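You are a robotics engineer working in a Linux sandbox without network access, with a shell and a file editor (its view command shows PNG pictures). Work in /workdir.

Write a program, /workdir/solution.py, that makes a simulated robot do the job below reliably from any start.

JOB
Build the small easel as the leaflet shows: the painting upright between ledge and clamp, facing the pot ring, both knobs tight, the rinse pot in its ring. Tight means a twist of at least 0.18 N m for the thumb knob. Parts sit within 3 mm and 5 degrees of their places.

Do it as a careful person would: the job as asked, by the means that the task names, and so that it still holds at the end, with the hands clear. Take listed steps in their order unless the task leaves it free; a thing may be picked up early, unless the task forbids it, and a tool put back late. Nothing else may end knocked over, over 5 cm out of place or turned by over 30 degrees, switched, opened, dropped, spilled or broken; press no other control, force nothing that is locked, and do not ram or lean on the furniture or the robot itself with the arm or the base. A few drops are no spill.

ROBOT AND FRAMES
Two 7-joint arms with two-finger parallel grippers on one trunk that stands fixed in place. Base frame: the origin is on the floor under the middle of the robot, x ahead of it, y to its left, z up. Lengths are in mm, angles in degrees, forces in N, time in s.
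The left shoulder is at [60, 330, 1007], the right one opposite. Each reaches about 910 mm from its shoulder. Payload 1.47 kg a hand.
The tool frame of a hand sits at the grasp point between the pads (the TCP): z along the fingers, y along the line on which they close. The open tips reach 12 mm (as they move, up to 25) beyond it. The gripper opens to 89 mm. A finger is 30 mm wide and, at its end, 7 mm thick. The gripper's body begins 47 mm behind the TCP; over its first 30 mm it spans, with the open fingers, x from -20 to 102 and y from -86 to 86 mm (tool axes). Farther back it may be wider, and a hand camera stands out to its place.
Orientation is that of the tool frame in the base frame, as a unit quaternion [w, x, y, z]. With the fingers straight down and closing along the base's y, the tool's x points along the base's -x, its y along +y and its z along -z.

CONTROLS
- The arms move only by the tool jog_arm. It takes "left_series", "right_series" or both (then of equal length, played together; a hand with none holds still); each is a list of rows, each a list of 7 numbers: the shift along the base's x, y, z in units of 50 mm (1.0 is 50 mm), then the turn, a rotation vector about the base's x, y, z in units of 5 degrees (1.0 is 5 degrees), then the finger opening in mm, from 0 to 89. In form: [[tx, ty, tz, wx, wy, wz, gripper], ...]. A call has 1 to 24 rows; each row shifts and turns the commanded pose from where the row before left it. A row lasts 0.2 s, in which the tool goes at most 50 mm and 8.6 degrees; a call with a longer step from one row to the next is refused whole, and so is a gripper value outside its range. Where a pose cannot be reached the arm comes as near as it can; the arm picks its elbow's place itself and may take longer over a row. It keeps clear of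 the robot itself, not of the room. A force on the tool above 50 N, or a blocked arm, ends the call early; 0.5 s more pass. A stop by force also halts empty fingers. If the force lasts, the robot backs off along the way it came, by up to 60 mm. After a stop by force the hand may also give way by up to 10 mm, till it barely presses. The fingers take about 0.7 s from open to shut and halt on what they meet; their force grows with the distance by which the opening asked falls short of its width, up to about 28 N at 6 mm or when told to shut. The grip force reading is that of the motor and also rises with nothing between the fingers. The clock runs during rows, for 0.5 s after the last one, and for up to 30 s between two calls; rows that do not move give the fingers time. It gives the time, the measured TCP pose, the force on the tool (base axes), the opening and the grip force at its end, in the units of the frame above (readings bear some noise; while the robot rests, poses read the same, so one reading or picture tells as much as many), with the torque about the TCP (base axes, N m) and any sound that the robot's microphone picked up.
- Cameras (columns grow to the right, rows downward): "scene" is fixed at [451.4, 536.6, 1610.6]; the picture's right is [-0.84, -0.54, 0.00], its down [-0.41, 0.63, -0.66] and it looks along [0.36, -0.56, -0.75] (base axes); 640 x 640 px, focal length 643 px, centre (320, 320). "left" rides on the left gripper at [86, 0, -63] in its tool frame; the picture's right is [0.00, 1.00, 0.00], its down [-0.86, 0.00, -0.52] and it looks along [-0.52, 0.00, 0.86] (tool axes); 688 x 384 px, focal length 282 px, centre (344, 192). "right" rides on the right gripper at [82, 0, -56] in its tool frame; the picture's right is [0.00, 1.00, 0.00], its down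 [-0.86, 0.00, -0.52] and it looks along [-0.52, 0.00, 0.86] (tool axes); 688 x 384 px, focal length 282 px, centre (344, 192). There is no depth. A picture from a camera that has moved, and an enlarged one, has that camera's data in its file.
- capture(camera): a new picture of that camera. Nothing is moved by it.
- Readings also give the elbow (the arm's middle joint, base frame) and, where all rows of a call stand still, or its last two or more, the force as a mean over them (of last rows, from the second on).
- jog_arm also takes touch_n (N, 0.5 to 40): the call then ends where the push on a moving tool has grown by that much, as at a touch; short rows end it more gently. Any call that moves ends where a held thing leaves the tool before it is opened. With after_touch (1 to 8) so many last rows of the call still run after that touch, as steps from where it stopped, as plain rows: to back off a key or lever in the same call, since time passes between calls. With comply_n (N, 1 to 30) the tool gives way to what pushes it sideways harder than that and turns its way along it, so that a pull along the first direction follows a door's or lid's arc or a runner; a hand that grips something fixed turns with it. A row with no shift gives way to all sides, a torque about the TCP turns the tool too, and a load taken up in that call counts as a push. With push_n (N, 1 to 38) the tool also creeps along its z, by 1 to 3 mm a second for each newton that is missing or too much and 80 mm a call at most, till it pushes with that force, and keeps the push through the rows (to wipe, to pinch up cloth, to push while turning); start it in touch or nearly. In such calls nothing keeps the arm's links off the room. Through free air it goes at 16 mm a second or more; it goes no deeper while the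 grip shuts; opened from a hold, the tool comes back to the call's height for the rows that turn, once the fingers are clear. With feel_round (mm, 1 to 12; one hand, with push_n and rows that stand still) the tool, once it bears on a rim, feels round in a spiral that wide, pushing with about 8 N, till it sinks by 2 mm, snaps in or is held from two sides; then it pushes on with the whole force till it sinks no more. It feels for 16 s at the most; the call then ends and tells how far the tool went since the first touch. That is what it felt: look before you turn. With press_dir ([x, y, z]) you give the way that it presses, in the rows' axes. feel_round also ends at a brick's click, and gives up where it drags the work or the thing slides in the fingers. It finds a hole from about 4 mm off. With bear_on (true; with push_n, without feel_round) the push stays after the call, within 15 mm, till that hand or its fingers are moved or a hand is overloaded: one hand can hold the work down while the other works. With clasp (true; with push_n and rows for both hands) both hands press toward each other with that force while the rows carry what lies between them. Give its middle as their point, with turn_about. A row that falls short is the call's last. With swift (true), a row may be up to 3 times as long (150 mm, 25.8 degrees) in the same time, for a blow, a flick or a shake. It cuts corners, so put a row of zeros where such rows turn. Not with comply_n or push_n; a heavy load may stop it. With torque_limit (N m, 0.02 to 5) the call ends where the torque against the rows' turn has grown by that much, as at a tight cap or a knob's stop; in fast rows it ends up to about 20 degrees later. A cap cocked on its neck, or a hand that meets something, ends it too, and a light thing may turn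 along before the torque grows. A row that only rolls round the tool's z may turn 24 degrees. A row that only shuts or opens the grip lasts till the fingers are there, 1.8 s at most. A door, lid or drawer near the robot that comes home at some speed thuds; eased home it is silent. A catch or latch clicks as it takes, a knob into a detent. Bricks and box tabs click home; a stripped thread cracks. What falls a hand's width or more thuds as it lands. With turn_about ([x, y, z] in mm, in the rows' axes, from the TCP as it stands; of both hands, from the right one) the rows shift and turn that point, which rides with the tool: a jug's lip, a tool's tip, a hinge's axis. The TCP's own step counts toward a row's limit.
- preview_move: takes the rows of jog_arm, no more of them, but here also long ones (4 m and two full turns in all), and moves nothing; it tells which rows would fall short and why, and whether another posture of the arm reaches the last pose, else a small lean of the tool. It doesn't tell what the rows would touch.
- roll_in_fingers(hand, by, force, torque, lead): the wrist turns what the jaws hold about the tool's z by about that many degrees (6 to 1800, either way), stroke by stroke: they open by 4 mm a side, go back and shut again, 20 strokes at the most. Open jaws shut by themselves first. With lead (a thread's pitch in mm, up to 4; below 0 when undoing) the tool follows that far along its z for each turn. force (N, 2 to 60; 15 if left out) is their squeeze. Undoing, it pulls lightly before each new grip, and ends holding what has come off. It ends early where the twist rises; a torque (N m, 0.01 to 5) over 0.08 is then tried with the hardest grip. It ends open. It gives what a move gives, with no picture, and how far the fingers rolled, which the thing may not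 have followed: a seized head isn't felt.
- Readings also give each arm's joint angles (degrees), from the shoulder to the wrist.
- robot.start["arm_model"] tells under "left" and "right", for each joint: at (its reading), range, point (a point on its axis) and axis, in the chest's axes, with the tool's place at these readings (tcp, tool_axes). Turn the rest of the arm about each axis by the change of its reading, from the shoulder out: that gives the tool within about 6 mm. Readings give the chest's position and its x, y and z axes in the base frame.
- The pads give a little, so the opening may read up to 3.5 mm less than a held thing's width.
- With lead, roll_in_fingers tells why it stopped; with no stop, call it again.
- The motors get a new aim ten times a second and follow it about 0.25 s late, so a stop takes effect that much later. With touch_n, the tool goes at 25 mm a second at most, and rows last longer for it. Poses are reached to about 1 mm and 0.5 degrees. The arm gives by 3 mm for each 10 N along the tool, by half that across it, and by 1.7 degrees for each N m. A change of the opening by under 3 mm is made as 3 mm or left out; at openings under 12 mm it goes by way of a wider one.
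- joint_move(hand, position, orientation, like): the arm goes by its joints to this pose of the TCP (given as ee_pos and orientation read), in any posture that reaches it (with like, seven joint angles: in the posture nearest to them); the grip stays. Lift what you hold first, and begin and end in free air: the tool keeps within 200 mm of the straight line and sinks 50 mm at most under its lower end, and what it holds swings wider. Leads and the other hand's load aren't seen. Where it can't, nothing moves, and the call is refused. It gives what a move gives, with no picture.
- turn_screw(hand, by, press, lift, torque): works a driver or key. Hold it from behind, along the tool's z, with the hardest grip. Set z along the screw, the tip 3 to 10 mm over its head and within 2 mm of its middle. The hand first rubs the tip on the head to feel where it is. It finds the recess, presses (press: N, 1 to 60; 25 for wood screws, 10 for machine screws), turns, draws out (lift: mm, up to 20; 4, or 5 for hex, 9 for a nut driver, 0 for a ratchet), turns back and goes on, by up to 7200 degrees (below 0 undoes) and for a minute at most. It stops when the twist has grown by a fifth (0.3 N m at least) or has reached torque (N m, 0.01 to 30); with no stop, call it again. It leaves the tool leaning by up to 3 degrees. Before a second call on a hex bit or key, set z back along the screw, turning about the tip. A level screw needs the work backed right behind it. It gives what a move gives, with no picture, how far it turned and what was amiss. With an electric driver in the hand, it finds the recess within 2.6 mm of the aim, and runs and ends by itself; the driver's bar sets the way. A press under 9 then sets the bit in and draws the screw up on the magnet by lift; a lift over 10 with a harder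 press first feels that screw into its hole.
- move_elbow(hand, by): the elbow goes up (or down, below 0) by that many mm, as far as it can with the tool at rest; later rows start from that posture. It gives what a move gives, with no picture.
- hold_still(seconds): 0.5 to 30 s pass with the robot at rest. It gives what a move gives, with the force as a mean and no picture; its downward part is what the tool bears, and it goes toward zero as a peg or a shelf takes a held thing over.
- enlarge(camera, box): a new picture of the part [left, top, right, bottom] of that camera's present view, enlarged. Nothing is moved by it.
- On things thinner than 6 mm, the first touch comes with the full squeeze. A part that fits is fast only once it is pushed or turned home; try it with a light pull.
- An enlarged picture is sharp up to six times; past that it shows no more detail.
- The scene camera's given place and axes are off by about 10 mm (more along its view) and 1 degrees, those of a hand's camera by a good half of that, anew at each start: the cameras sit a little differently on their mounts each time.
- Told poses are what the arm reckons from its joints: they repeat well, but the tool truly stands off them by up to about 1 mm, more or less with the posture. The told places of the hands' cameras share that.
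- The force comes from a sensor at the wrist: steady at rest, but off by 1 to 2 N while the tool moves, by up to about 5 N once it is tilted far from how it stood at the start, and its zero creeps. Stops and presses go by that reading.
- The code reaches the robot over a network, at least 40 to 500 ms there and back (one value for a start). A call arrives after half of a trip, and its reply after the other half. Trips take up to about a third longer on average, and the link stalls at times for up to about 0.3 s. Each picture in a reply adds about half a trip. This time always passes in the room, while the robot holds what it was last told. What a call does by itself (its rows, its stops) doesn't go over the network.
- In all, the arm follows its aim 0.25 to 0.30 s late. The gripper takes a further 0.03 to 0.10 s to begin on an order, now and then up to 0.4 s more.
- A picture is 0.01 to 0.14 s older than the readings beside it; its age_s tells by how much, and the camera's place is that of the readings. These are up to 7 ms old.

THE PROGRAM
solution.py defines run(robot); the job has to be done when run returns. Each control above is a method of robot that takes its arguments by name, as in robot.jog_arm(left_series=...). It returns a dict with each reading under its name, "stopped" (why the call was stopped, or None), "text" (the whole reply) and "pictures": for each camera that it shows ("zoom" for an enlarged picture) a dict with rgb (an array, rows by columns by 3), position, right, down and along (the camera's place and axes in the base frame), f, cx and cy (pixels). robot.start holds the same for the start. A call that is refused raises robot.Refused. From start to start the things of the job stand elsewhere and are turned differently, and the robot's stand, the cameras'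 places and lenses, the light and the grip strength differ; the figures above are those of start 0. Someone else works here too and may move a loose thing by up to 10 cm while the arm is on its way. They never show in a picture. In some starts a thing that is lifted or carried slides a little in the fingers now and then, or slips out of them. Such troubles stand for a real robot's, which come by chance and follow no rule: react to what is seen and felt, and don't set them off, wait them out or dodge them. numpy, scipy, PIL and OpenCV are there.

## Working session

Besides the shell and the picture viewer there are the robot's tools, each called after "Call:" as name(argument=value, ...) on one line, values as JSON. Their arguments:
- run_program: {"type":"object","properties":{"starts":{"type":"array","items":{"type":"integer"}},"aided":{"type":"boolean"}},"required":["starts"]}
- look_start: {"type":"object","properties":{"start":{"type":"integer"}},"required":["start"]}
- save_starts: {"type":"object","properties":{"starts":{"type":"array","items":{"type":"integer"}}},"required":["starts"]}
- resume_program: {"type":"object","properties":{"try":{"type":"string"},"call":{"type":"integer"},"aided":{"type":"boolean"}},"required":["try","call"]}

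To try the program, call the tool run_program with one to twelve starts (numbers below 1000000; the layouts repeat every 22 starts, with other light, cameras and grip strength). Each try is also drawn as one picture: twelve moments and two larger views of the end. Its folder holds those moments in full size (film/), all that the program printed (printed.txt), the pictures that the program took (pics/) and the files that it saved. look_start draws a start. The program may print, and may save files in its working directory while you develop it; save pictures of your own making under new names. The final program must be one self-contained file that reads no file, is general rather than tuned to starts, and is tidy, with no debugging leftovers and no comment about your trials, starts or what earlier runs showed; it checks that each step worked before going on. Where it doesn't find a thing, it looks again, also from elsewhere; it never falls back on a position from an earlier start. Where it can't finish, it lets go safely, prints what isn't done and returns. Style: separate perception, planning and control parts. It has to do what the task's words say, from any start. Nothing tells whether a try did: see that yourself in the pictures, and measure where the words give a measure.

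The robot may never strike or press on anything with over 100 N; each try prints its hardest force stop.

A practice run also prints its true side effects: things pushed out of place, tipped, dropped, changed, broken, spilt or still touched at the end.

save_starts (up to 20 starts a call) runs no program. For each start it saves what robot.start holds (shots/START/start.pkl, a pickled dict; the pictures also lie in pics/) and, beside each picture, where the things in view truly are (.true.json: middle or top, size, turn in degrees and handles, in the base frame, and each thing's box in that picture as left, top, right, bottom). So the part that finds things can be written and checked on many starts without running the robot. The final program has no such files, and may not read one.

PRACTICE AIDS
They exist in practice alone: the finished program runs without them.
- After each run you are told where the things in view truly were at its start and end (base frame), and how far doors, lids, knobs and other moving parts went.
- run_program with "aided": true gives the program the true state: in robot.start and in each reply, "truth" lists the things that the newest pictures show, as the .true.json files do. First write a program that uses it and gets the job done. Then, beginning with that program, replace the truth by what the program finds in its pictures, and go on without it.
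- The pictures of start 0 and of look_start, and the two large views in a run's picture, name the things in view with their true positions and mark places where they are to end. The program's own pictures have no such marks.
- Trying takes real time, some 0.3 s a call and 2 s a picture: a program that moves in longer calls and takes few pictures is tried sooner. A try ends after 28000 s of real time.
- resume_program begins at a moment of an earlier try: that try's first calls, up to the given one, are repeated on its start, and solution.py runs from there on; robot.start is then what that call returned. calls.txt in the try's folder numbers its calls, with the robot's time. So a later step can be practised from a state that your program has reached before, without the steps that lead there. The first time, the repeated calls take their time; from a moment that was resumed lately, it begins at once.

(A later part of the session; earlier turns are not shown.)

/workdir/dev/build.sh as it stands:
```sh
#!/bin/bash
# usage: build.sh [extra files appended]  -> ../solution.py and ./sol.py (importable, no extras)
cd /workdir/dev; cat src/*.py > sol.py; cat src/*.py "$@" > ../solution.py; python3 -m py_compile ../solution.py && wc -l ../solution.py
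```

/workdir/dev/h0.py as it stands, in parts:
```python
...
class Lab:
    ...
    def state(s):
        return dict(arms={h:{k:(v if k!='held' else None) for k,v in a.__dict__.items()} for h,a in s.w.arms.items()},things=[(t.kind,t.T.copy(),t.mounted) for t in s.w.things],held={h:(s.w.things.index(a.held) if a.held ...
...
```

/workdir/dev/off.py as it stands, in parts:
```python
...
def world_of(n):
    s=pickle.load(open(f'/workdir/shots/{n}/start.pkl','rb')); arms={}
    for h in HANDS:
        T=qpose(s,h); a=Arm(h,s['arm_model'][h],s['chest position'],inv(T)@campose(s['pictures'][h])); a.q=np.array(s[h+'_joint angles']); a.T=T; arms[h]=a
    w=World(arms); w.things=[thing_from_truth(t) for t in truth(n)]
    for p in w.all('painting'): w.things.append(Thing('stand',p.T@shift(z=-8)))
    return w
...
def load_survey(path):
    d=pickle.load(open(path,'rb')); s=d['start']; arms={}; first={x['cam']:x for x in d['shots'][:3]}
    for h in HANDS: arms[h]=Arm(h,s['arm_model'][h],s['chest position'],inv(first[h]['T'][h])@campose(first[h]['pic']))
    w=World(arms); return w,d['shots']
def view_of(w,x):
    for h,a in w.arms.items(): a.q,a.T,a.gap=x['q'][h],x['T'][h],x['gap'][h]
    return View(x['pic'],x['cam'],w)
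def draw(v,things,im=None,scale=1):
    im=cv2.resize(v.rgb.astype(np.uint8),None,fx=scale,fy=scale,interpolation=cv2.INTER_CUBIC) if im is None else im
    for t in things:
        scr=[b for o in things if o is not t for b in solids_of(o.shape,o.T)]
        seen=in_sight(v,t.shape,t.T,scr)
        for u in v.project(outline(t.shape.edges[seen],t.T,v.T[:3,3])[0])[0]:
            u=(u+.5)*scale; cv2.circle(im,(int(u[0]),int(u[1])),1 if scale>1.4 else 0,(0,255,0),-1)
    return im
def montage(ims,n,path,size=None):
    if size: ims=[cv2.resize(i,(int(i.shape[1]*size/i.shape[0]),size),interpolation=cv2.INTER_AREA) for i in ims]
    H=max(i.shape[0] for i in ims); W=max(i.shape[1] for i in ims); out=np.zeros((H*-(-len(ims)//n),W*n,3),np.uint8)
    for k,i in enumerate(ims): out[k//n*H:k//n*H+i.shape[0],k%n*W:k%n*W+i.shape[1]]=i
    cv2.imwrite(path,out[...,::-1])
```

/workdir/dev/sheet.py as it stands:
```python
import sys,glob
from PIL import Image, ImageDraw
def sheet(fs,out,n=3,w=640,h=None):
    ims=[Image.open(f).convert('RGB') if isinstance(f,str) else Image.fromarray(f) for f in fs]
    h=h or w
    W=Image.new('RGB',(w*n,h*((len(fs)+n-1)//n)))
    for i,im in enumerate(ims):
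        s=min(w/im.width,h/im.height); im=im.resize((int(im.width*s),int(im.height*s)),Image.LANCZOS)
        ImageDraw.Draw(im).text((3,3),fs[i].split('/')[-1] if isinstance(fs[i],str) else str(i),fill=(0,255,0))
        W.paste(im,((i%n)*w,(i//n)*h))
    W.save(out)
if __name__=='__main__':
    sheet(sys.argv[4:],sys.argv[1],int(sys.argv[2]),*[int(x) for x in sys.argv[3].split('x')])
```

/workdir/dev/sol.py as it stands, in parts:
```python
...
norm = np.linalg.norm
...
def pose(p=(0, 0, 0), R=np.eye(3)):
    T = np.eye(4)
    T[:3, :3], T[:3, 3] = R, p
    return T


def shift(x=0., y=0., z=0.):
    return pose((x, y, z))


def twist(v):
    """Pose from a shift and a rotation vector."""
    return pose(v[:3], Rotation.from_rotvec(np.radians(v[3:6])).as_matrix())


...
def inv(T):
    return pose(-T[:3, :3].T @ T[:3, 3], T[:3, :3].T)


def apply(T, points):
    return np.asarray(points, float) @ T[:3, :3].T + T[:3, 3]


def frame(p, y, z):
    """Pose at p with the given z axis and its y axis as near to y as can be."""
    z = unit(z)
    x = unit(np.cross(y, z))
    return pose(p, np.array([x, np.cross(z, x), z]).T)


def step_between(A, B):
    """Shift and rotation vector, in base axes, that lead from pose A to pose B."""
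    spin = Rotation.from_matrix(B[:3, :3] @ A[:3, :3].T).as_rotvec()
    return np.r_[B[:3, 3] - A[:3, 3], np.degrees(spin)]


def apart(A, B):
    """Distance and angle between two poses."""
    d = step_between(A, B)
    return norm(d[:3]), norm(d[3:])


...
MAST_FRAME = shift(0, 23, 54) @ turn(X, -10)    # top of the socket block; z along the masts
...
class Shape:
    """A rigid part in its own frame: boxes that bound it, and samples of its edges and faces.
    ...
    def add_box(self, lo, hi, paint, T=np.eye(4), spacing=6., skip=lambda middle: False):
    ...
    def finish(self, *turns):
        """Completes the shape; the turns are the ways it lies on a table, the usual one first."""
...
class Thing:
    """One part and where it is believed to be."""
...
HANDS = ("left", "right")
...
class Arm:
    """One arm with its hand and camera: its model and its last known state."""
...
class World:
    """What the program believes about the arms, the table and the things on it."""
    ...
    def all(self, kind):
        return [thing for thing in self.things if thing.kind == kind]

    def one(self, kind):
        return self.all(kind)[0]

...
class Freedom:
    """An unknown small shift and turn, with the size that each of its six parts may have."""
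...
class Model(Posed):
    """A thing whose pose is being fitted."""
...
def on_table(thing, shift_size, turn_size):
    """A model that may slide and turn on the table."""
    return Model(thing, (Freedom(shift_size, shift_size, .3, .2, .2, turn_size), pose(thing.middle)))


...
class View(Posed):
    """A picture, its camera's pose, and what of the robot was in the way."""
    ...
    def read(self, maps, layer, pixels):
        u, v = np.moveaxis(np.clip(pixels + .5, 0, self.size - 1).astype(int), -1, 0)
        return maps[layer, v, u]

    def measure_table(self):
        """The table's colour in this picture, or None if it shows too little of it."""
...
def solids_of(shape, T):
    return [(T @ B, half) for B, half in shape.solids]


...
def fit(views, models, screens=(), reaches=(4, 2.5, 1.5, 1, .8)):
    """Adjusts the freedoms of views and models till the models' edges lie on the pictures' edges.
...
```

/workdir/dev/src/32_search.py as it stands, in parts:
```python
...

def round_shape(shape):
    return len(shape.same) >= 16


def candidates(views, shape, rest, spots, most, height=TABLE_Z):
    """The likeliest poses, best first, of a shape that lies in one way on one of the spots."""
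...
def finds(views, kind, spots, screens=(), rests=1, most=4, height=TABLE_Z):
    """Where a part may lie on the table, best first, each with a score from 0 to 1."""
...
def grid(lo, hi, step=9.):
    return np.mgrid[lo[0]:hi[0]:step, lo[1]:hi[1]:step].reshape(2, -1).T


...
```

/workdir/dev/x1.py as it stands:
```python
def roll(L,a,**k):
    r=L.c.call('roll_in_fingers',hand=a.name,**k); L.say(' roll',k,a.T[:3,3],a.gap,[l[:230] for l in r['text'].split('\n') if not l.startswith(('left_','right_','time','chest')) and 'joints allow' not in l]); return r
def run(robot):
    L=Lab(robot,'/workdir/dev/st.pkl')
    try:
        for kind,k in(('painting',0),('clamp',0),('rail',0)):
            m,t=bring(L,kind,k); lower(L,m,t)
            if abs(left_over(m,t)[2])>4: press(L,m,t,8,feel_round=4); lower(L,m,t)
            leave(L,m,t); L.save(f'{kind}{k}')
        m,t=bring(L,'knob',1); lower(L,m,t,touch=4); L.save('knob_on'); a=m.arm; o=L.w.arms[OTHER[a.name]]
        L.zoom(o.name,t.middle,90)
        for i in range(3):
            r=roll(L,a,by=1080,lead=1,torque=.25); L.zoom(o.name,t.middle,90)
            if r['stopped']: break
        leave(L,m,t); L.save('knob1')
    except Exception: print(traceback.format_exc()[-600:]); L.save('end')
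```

```bash
cd /workdir/runs/012_start6; grep -n "REFUSED\|go:" log.txt; grep -A1 "roll_in\|1, \[0.0, 0.0, 0.0, 0.0, 0.0, 0.0, 0.0" log.txt | cut -c1-230 | grep -v "^--"; cd pics; ls *.png | tr '\n' ' '; python3 - <<'E'
import pickle,sys
S=pickle.load(open('../shots.pkl','rb'))
for s in S:
    t=[(t['name'],t['centre'],t['size'],t['yaw'],t.get('tilt')) for t in (s['truth'] or []) if t['name'] in('canvas clamp','balloon painting')]
    if 'after' in s['tag'] or 'pick p' in s['tag']: print(s['n'],s['cam'],s['tag'],t)
print([ (k,v) for t in S[-1]['truth'] for k,v in t.items() if 'knob' in t['name']])
E
```

```text
114 jog_arm {'right_series': (1, [0.0, 0.0, 0.0, 0.0, 0.0, 0.0, 0.0])}  t=244.4 None
     {'ee_pos': [775.5, -391.6, 887.1], 'wrist_force': [0.5, -1.6, 0.0], 'ft_torque': [0.22, 0.1, 0.08], 'finger_gap': 10.6, 'finger_force': 22.4} []
132 jog_arm {'right_series': (1, [0.0, 0.0, 0.0, 0.0, 0.0, 0.0, 0.0])}  t=273.4 None
     {'ee_pos': [596.0, -359.9, 766.2], 'wrist_force': [0.4, 0.1, -0.1], 'ft_torque': [-0.02, 0.05, 0.01], 'finger_gap': 51.3, 'finger_force': 22.1} []
151 jog_arm {'right_series': (1, [0.0, 0.0, 0.0, 0.0, 0.0, 0.0, 0.0])}  t=303.3 None
     {'ee_pos': [605.2, -483.2, 768.4], 'wrist_force': [0.1, 0.0, -0.2], 'ft_torque': [-0.01, 0.03, 0.0], 'finger_gap': 25.8, 'finger_force': 22.0} []
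169 jog_arm {'left_series': (1, [0.0, 0.0, 0.0, 0.0, 0.0, 0.0, 0.0])}  t=331.3 None
     {'ee_pos': [562.4, 116.9, 768.7], 'wrist_force': [0.0, -0.4, 0.2], 'ft_torque': [0.06, 0.0, 0.01], 'finger_gap': 29.6, 'finger_force': 22.3} []
182 roll_in_fingers {'hand': 'left', 'by': 1080, 'lead': 1, 'torque': 0.25}  t=408.2 None
     {'ee_pos': [533.8, -52.0, 1042.6], 'wrist_force': [-0.1, -0.3, 0.4], 'ft_torque': [0.07, -0.01, 0.02], 'finger_gap': 44.8, 'finger_force': 0.0} ['fingers rolled: 940.0', 'strokes: 6']
184 roll_in_fingers {'hand': 'left', 'by': 1080, 'lead': 1, 'torque': 0.25}  t=468.9 None
     {'ee_pos': [533.7, -53.8, 1040.8], 'wrist_force': [0.0, -0.2, 0.4], 'ft_torque': [0.05, 0.0, 0.01], 'finger_gap': 44.8, 'finger_force': 0.1} ['fingers rolled: 920.0', 'strokes: 6']
186 roll_in_fingers {'hand': 'left', 'by': 1080, 'lead': 1, 'torque': 0.25}  t=513.5 the twist at the wrist rose to the torque asked for
     {'ee_pos': [534.1, -53.5, 1040.4], 'wrist_force': [0.1, -0.4, 0.5], 'ft_torque': [0.08, 0.01, 0.01], 'finger_gap': 44.8, 'finger_force': 0.0} ['fingers rolled: 362.0', 'strokes: 5']
136_right.png 141_right.png 150_right.png 151_scene.png 152_zoom.png 153_zoom.png 157_left.png 160_right.png 169_right.png 170_scene.png 171_zoom.png 172_zoom.png 176_left.png 181_right.png 189_right.png 190_scene.png 191_zoom.png 192_zoom.png 196_left.png 199_left.png 209_left.png 210_scene.png 211_zoom.png 212_zoom.png 214_zoom.png 217_zoom.png 220_zoom.png 223_zoom.png 226_right.png 112 right pick painting [('balloon painting', [809.0, -478.0, 813.0], [180.0, 130.0, 17.0], -69.0, 90), ('canvas clamp', [616.0, -357.0, 750.0], [160.0, 51.0, 20.0], 8.0, 0)]
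127 left after painting [('balloon painting', [603.0, -70.0, 901.0], [180.0, 130.0, 17.0], 26.0, 79), ('canvas clamp', [616.0, -357.0, 750.0], [160.0, 51.0, 20.0], 8.0, 0)]
145 left after clamp [('balloon painting', [604.0, -70.0, 901.0], [180.0, 130.0, 17.0], 25.0, 80), ('canvas clamp', [594.0, -50.0, 966.0], [160.0, 51.0, 20.0], 25.0, 19)]
164 left after rail [('balloon painting', [604.0, -70.0, 901.0], [180.0, 130.0, 17.0], 25.0, 80), ('canvas clamp', [594.0, -50.0, 966.0], [160.0, 51.0, 20.0], 26.0, 19)]
190 right after knob [('balloon painting', [604.0, -71.0, 901.0], [180.0, 130.0, 17.0], 26.0, 80), ('canvas clamp', [593.0, -50.0, 966.0], [160.0, 51.0, 20.0], 26.0, 19)]
[('name', 'thumb knob'), ('centre', [535.0, -58.0, 1017.0]), ('size', [30.0, 30.0, 18.0]), ('yaw', 138.0), ('tilt', 11), ('foot_top_z', [1005.0, 1030.0]), ('name', 'thumb knob'), ('centre', [769.0, 214.0, 749.0]), ('size', [30.0, 30.0, 18.0]), ('yaw', -87.0), ('tilt', 0), ('foot_top_z', [740.0, 758.0])]
```

View /workdir/runs/012_start6/film.png

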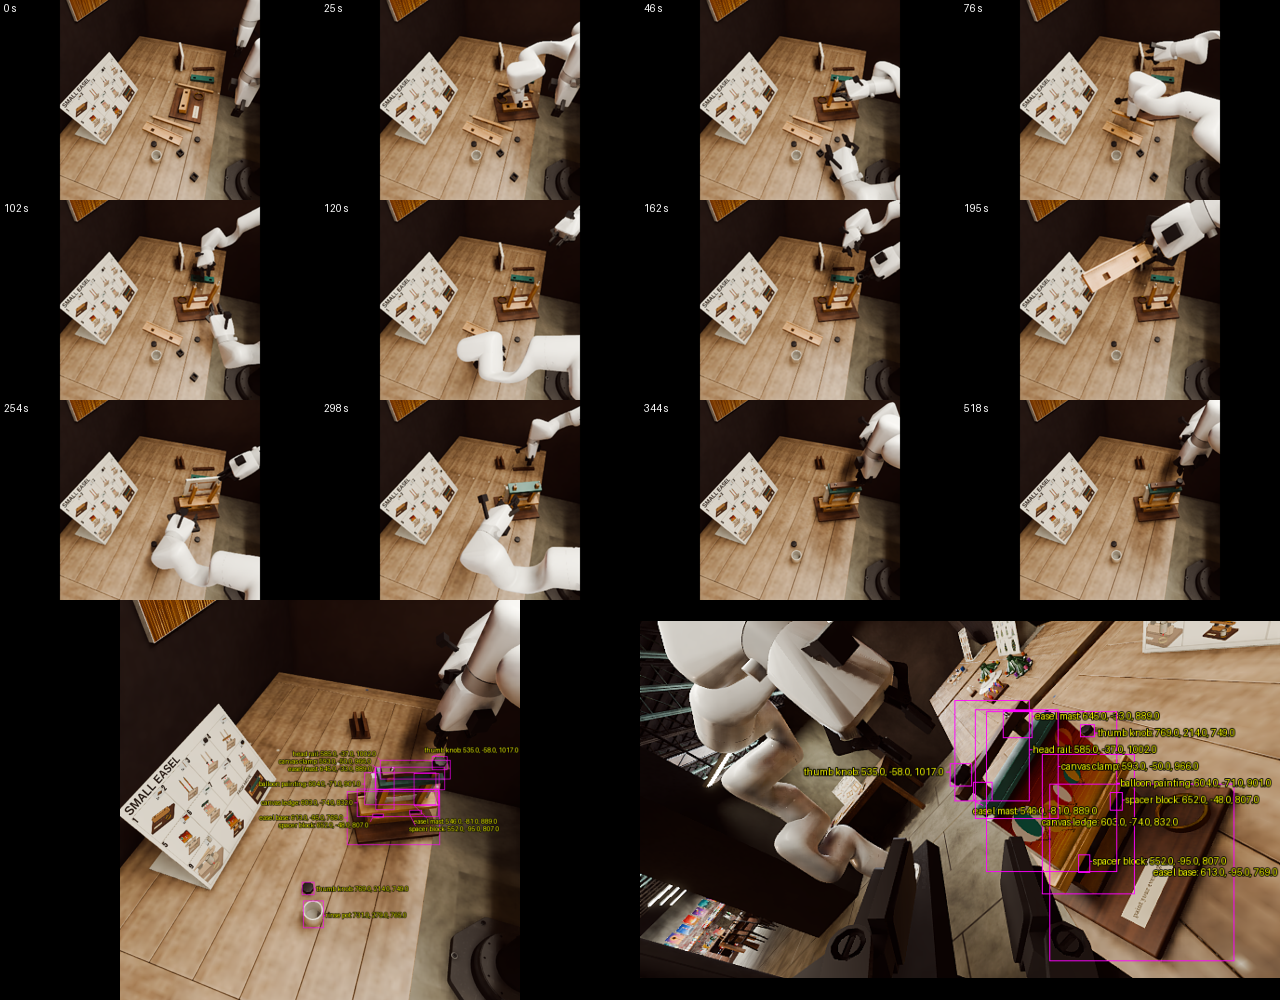

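```bash
cd /workdir/runs/012_start6/pics; python3 ../../../dev/sheet.py /tmp/a.png 2 688x384 136_right.png 150_right.png 153_zoom.png 172_zoom.png 192_zoom.png 212_zoom.png 214_zoom.png 223_zoom.png; python3 ../../../dev/sheet.py /tmp/b.png 2 640x640 152_zoom.png 191_zoom.png
```

```text
(no output)
```

View /tmp/a.png

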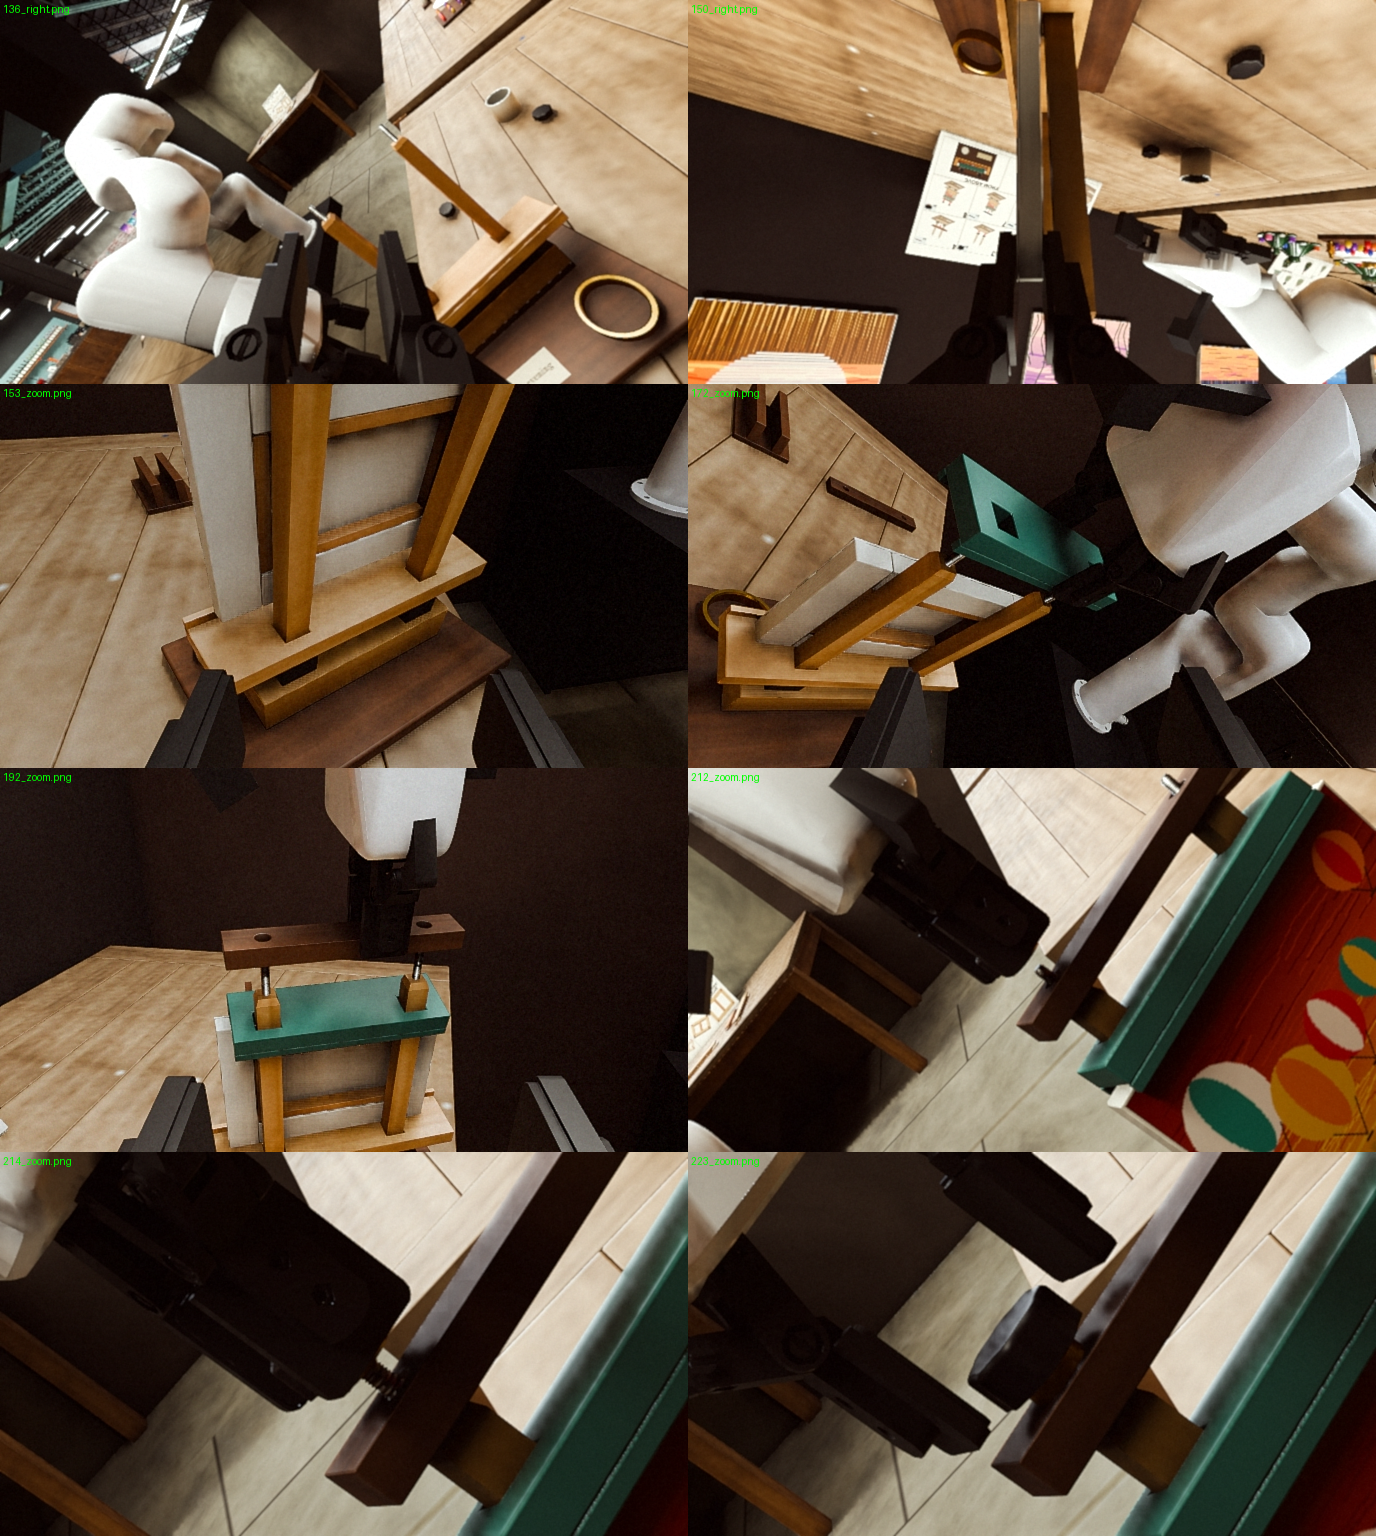

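View /tmp/b.png

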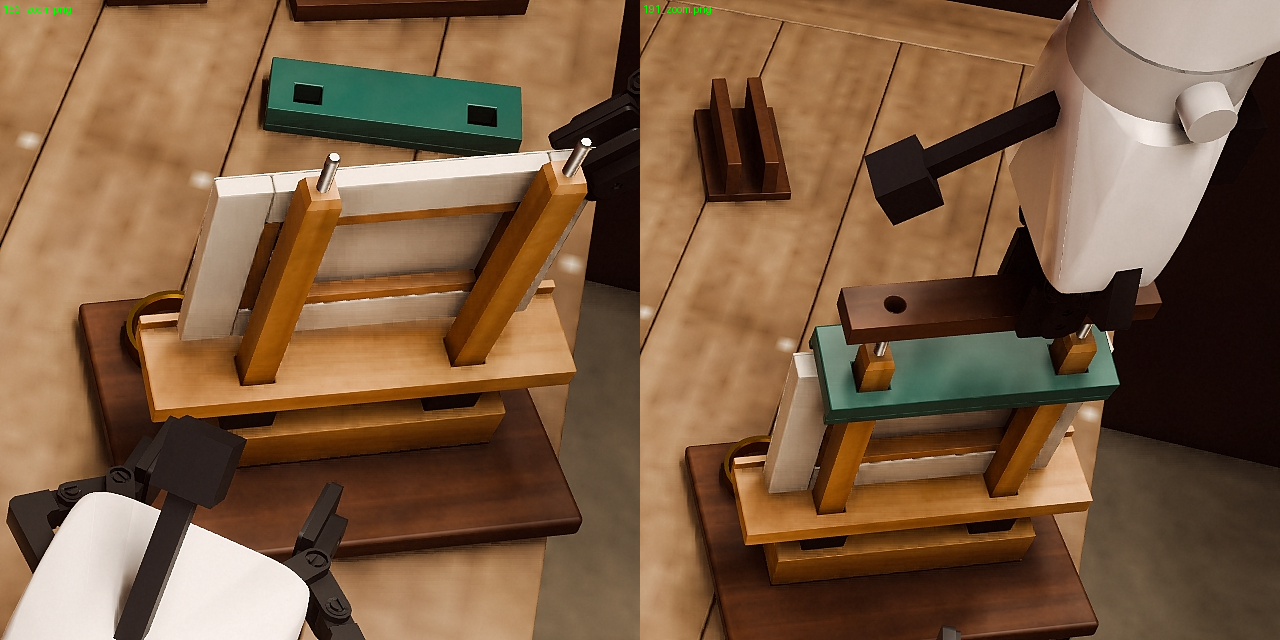

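```bash
cd /workdir/dev; export OMP_NUM_THREADS=1 OPENBLAS_NUM_THREADS=1; cat >> off.py <<'E'
def world_from(state):
    w=World({})
    for h,d in state['arms'].items():
        a=Arm.__new__(Arm); a.__dict__.update(d); w.arms[h]=a
    for k,T,m in state['things']:
        t=Thing(k,T.copy()); t.mounted=m; w.things.append(t)
    for h,i in state['held'].items(): w.arms[h].held=None if i is None else w.things[i]
    return w
def shots_of(run): return pickle.load(open(f'/workdir/runs/{run}/shots.pkl','rb'))
E
cd ../runs/012_start6/pics; python3 - <<'E'
import cv2,numpy as np
a=cv2.imread('141_right.png'); b=cv2.imread('150_right.png'); c=cv2.imread('152_zoom.png'); d=cv2.imread('172_zoom.png')
g=lambda i:(255*(i/255.)**.6).astype(np.uint8)
r=lambda i,x,y,w,h:cv2.resize(g(i[y:y+h,x:x+w]),(690,460),interpolation=cv2.INTER_CUBIC)
cv2.imwrite('/tmp/a.png',np.vstack([np.hstack([r(a,180,100,330,220),r(b,230,170,240,160)]),np.hstack([r(c,160,140,210,140),r(d,100,100,240,160)])]))
E
```

```text
(no output)
```

View /tmp/a.png

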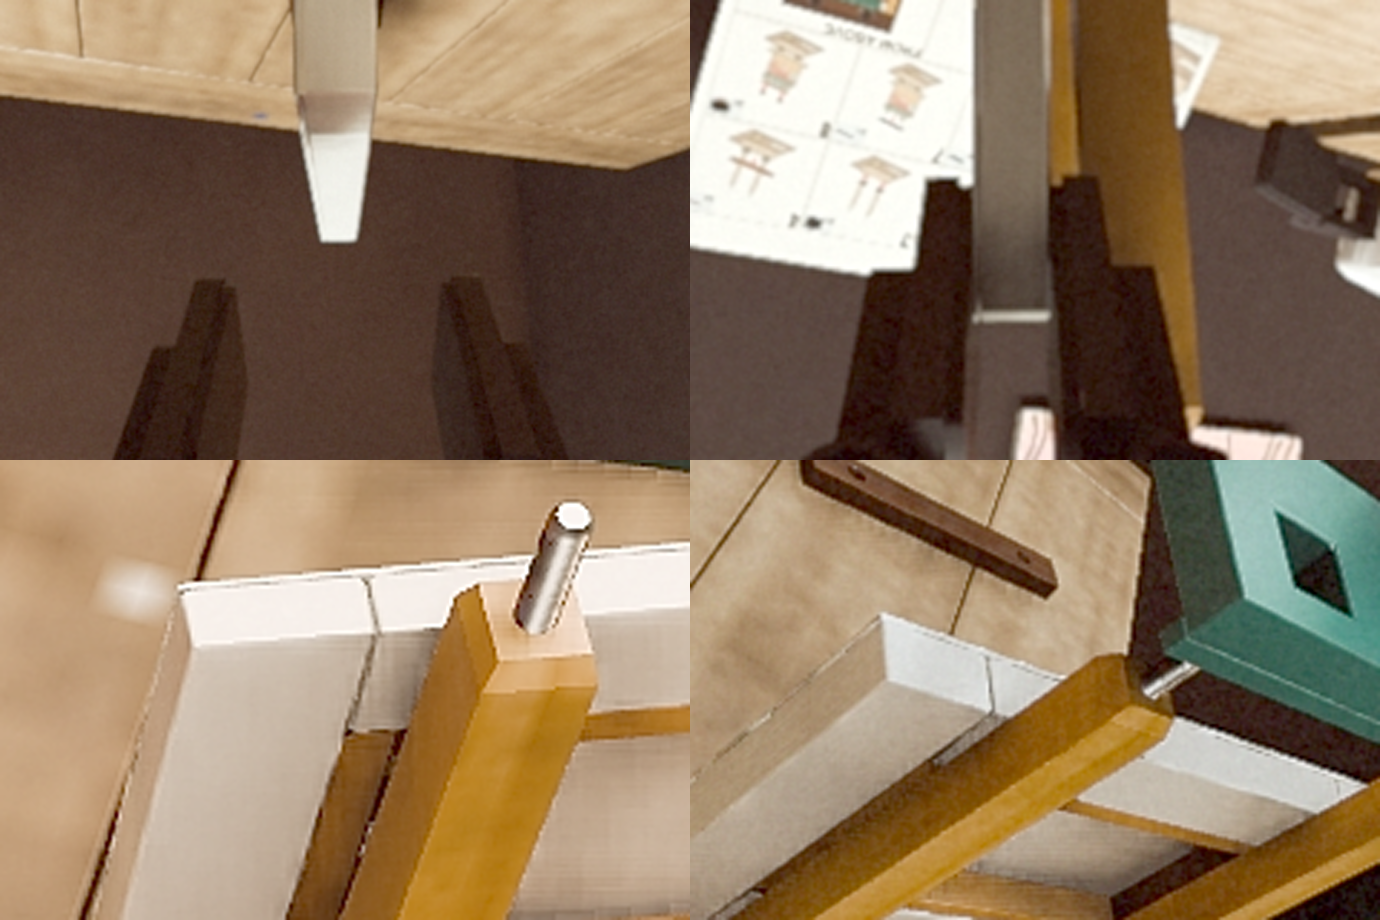

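```bash
cd /workdir/dev; export OMP_NUM_THREADS=1 OPENBLAS_NUM_THREADS=1; cat > g2.py <<'E'
from off import *
S=shots_of('012_start6')
def pshape(t):
    s=Shape(); s.add_box((-90,-t/2,0),(90,t/2,130),None,spacing=4); return s.finish()
ims=[]
for tag in('hover clamp',):
  sh=[s for s in S if s['tag']==tag and s['cam']!='right']
  for th in(9,10,11,12,14,17):
    w=world_from(sh[0]['state']); views=[View(s['pic'],s['cam'],w) for s in sh]
    base=w.one('base'); M=base.T@MAST_FRAME
    for v in views: v.links=[(Freedom(20,20,20,2,2,2),pose(apply(M,(0,0,80)),v.told[:3,:3]))]
    ms=[Model(base,(Freedom(.01,.01,.01,.01,.01,.01),base.T))]+[Model(t,(Freedom(.2,.2,.7,1,1,1),t.T@shift(z=16))) for t in w.all('mast')]+[Model(w.one('ledge'),(Freedom(1,1,1,.5,.5,1),w.one('ledge').T))]
    p=w.one('painting'); 
    fit(views,ms,solids_of(p.shape,p.T),(14,10,7,5,4,3,2,1.5,1))
    p.shape=pshape(th); pm=Model(p,(Freedom(3,5,1,3,1,1),p.T@shift(z=65))); ms.append(pm)
    fit(views,ms,(),(4,3,2,1.5,1,.8))
    print(th,[round(m.support,2) for m in ms],apply(inv(M),apply(pm.T,[(0,0,0),(0,0,130)])).ravel(),[apply(inv(M),apply(m.T,(0,0,239))) for m in ms[1:3]])
    if th==11:
        for m in ms: m.thing.T=m.T
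        ims+=[draw(v,[m.thing for m in ms],scale=1.5) for v in views]
montage([ims[0][150:800,200:900],ims[1][:,:750]],2,'/tmp/a.png')
E
python3 g2.py
```

```text
9 [np.float32(0.5), np.float32(0.53), np.float32(0.52), np.float32(0.54), np.float32(0.45)] [ -0.6 -15.9  39.9  -1.2 -17.  169.9] [array([-55.4,  -2.9, 206. ]), array([ 60.4,  -0.9, 205.7])]
10 [np.float32(0.49), np.float32(0.53), np.float32(0.53), np.float32(0.6), np.float32(0.52)] [ -3.5 -15.3  39.7  -3.  -16.2 169.7] [array([-53.2,  -1.8, 206. ]), array([ 62.5,   1.2, 205.8])]
11 [np.float32(0.5), np.float32(0.52), np.float32(0.51), np.float32(0.56), np.float32(0.49)] [ -2.1 -13.9  39.8  -2.9 -16.3 169.8] [array([-52.9,  -1.7, 205.8]), array([ 63. ,   1.4, 205.9])]
12 [np.float32(0.5), np.float32(0.5), np.float32(0.51), np.float32(0.57), np.float32(0.51)] [ -2.3 -14.1  39.9  -3.1 -16.8 169.9] [array([-52.9,  -1.8, 205.9]), array([ 63. ,   1.2, 205.7])]
14 [np.float32(0.5), np.float32(0.59), np.float32(0.53), np.float32(0.58), np.float32(0.37)] [ -1.1 -15.1  39.8  -1.1 -16.2 169.8] [array([-54.3,  -1.7, 205.9]), array([ 61.2,   0.7, 205.8])]
17 [np.float32(0.47), np.float32(0.52), np.float32(0.53), np.float32(0.59), np.float32(0.45)] [ -2.6 -18.3  40.3  -1.3 -18.4 170.3] [array([-53.6,  -1.2, 205.8]), array([ 61.3,   1.2, 205.8])]
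```

View /tmp/a.png

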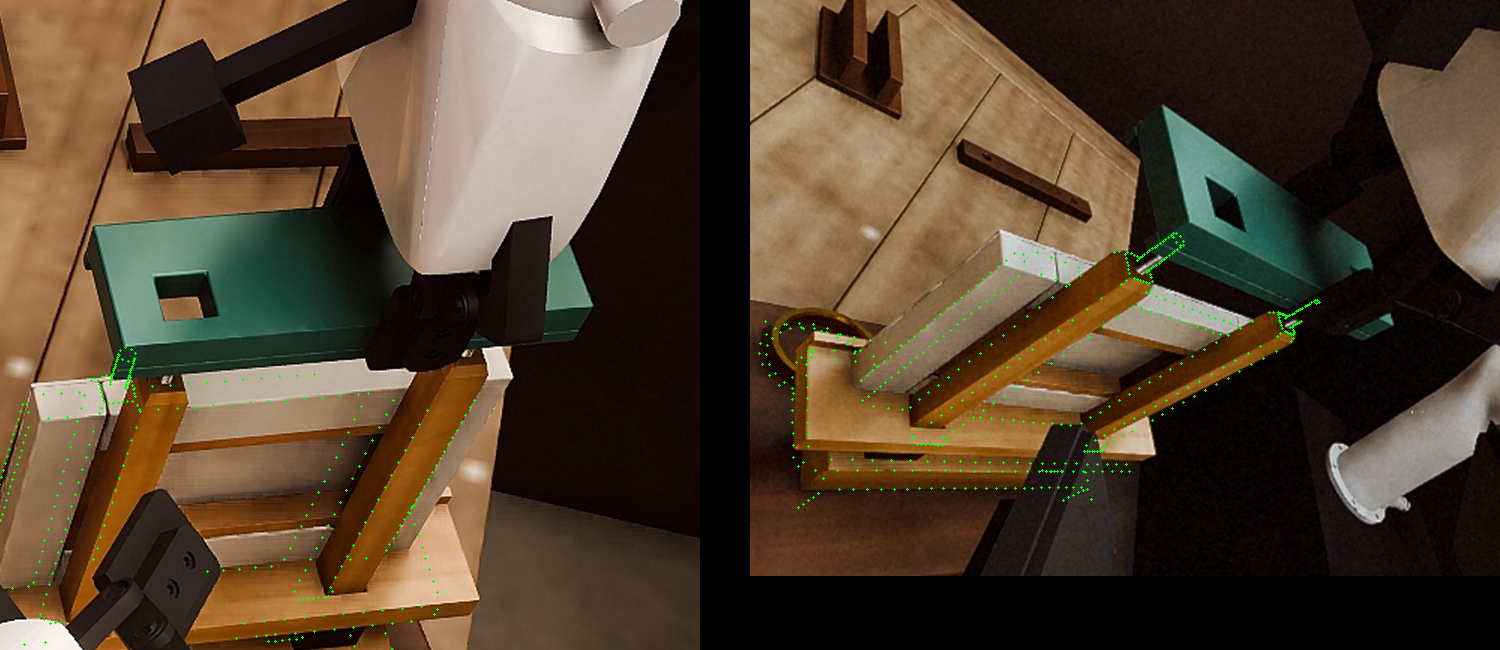

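```bash
cd /workdir/dev; export OMP_NUM_THREADS=1 OPENBLAS_NUM_THREADS=1
python3 - <<'E'
s=open('src/32_search.py').read()
s=s.replace('''def round_shape(shape):
    return len(shape.same) >= 16


''','')
s+='''

def wobble(view, shift_size=.6, turn_size=.06):
    """Lets a view stand a little off its told pose, as a hand's pose does."""
    return Freedom(*[shift_size] * 3, *[turn_size] * 3), view.first


def fit_lenses(world, views, models, reaches, offsets=None):
    """Fits the models together with how each camera sits on its mount.

    `offsets` are first guesses of how far off each view is, as moves in the base frame.
    """
    lenses = {camera: Freedom(10, 10, 20, 1.2, 1.2, 1.2) for camera in world.lens_errors}
    for view, offset in zip(views, offsets or [np.eye(4)] * len(views)):
        view.first = view.told @ world.lens_errors[view.camera]
        view.links = [(lenses[view.camera], view.first), wobble(view, 15, 2)]
        view.links[1][0].x = step_between(np.eye(4), inv(view.first) @ offset @ view.first)
    if offsets:
        fit(views, models, reaches=(4, 2.5, 1.5))
    for view in views:
        view.links[1][0].sizes = wobble(view)[0].sizes / (10 if view.camera == "scene" else 1)
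    fit(views, models, reaches=reaches)
    for camera, lens in lenses.items():
        world.lens_errors[camera] = world.lens_errors[camera] @ twist(lens.x)
    for hand, arm in world.arms.items():
        arm.lens_error = world.lens_errors[hand]
    for view in views:
        view.first, view.links = view.T, []
    for model in models:
        model.thing.T = model.T


def find_base(view):
    """The base as one view alone shows it, or None."""
    found = finds([view], "base", grid((540, -330), (900, 160), 12), most=2)[0]
    return found.thing if found.score > .5 else None


def calibrate(world, views):
    """Finds the base, and from it how the cameras sit; None if the views do not agree on it."""
    found = [(view, find_base(view)) for view in views]
    found = [(view, base) for view, base in found if base]
    if any(sum(view.camera == hand for view, _ in found) < 2 for hand in HANDS):
        return None
    middles = np.array([base.middle for _, base in found])
    base = Thing("base", found[norm(middles - np.median(middles, 0), axis=1).argmin()][1].T)
    found = [(view, own) for view, own in found if apart(own.T, base.T)[1] < 8]
    model = on_table(base, 20, 4)
    fit_lenses(world, [view for view, _ in found], [model], (1.5, 1.5, 1, 1),
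               [base.T @ inv(own.T) for _, own in found])
    for view in views:
        view.first = view.told @ world.lens_errors[view.camera]
    return base if model.support > .6 else None
'''
open('src/32_search.py','w').write(s)
E
./build.sh; cat > v4.py <<'E'
# calibration + detection on the surveys
from off import *
import sys
for path in sorted(glob.glob('/workdir/runs/00[89]_start*/survey.pkl'))[int(sys.argv[1])::2]:
    n=int(path.split('start')[1].split('/')[0]); w,shots=load_survey(path); W=world_of(n); t0=time.time()
    views=[view_of(w,x) for x in shots]
    for v in views: v.table_colour=v.measure_table()
    views=[v for v in views if v.table_colour is not None]
    b=calibrate(w,views)
    if b is None: print(n,'no calibration',[v.camera[0] for v in views]); continue
    e1={c:E.copy() for c,E in w.lens_errors.items()}
    for v in views: v.maps.pop('free',None)
    pickle.dump((w,views,b),open(f'/tmp/cal{n}.pkl','wb')) if 0 else None
    ms=[on_table(t,1,1) for t in W.things]
    fit_lenses(w,views,ms,(5,4,3,2,1.5,1,1))
    print(n,''.join(v.camera[0] for v in views),'base off %.1f %.1f'%apart(b.T,W.one('base').T),'lens change',[np.round(apart(e1[c],w.lens_errors[c]),1).tolist() for c in e1],'support %.2f'%np.mean([m.support for m in ms]),round(time.time()-t0))
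E
python3 v4.py 0 > /tmp/o0 & python3 v4.py 1 > /tmp/o1; wait; cat /tmp/o0 /tmp/o1
```

```text
1420 ../solution.py
0 no calibration ['s', 'l', 'r', 'l', 'l', 'l', 'r', 'r', 'r', 's']
2 slrlllrrrs base off 0.7 0.1 lens change [[0.8, 0.1], [0.5, 0.0], [2.8, 0.2]] support 0.91 8
10 no calibration ['s', 'l', 'r', 'l', 'l', 'l', 'r', 's']
12 slrlllrrrs base off 0.5 0.1 lens change [[0.6, 0.1], [1.0, 0.1], [3.5, 0.1]] support 0.92 7
14 slrlllrs base off 1.0 0.2 lens change [[0.1, 0.0], [1.0, 0.1], [1.5, 0.1]] support 0.91 6
4 no calibration ['s', 'l', 'r', 'l', 'l', 'l', 'r', 'r', 'r', 's']
6 slrlllrs base off 1.1 0.1 lens change [[0.7, 0.1], [2.1, 0.2], [5.7, 0.3]] support 0.91 6
8 slrlllrrrs base off 0.8 0.2 lens change [[0.8, 0.1], [1.2, 0.2], [10.6, 0.5]] support 0.90 7
1 slrlllrrrs base off 0.9 0.1 lens change [[1.0, 0.1], [1.2, 0.1], [4.1, 0.1]] support 0.88 8
3 no calibration ['s', 'l', 'r', 'l', 'l', 'l', 'r', 'r', 'r', 's']
11 no calibration ['s', 'l', 'r', 'l', 'l', 'r', 'r', 'r', 's']
13 slrlllrrrs base off 1.3 0.1 lens change [[2.1, 0.1], [0.6, 0.1], [2.8, 0.2]] support 0.91 7
15 slrlllrrrs base off 0.4 0.1 lens change [[2.1, 0.2], [0.5, 0.1], [12.2, 0.8]] support 0.79 7
5 slrllrrrs base off 0.8 0.2 lens change [[0.5, 0.2], [1.4, 0.2], [2.8, 0.2]] support 0.84 6
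7 slrlllrrrs base off 0.8 0.1 lens change [[2.4, 0.1], [1.0, 0.1], [5.7, 0.2]] support 0.90 7
9 no calibration ['s', 'l', 'r', 'l', 'l', 'l', 'r', 's']
```

```bash
cd /workdir/dev; export OMP_NUM_THREADS=1 OPENBLAS_NUM_THREADS=1; cat > v5.py <<'E'
from off import *
import sys
ims=[]
for n in map(int,sys.argv[1:]):
    path=glob.glob(f'/workdir/runs/00[89]_start{n}/survey.pkl')[0]; w,shots=load_survey(path); W=world_of(n); B=W.one('base')
    views=[view_of(w,x) for x in shots]; out=[]
    for v in views:
        v.table_colour=v.measure_table()
        f=finds([v],'base',grid((540,-330),(900,160),12),most=2)[0]; out.append(f"{v.camera[0]}:{f.score:.2f}({apart(f.thing.T,B.T)[0]:.0f},{apart(f.thing.T,B.T)[1]:.0f})")
        if n==int(sys.argv[1]): ims.append(draw(v,[f.thing]))
    print(n,*out)
montage(ims[1:-1],3,'/tmp/a.png',300)
E
python3 v5.py 4 0 10 11 9
```

```text
4 s:0.75(31,0) l:0.46(2,0) r:0.65(8,0) l:0.40(13,1) l:0.39(9,0) l:0.50(19,1) r:0.68(2,1) r:0.64(1,0) r:0.71(6,0) s:0.76(29,1)
0 s:0.83(16,0) l:0.77(5,0) r:0.63(7,1) l:0.96(2,0) l:0.93(3,0) l:0.96(3,0) r:0.35(12,0) r:0.43(11,0) r:0.40(27,2) s:0.83(16,0)
10 s:0.95(8,0) l:0.57(7,2) r:0.78(14,0) l:0.40(187,152) l:0.31(8,1) l:0.32(3,2) r:0.54(12,0) s:0.84(9,0)
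11 s:0.82(10,1) l:0.65(22,0) r:0.84(8,1) l:0.49(3,1) l:0.43(11,1) r:0.93(4,1) r:0.81(2,1) r:0.87(6,1) s:0.78(10,1)
9 s:0.90(24,0) l:0.83(5,0) r:0.68(6,1) l:0.81(9,0) l:0.92(6,0) l:0.95(3,0) r:0.40(6,2) s:0.90(24,0)
```

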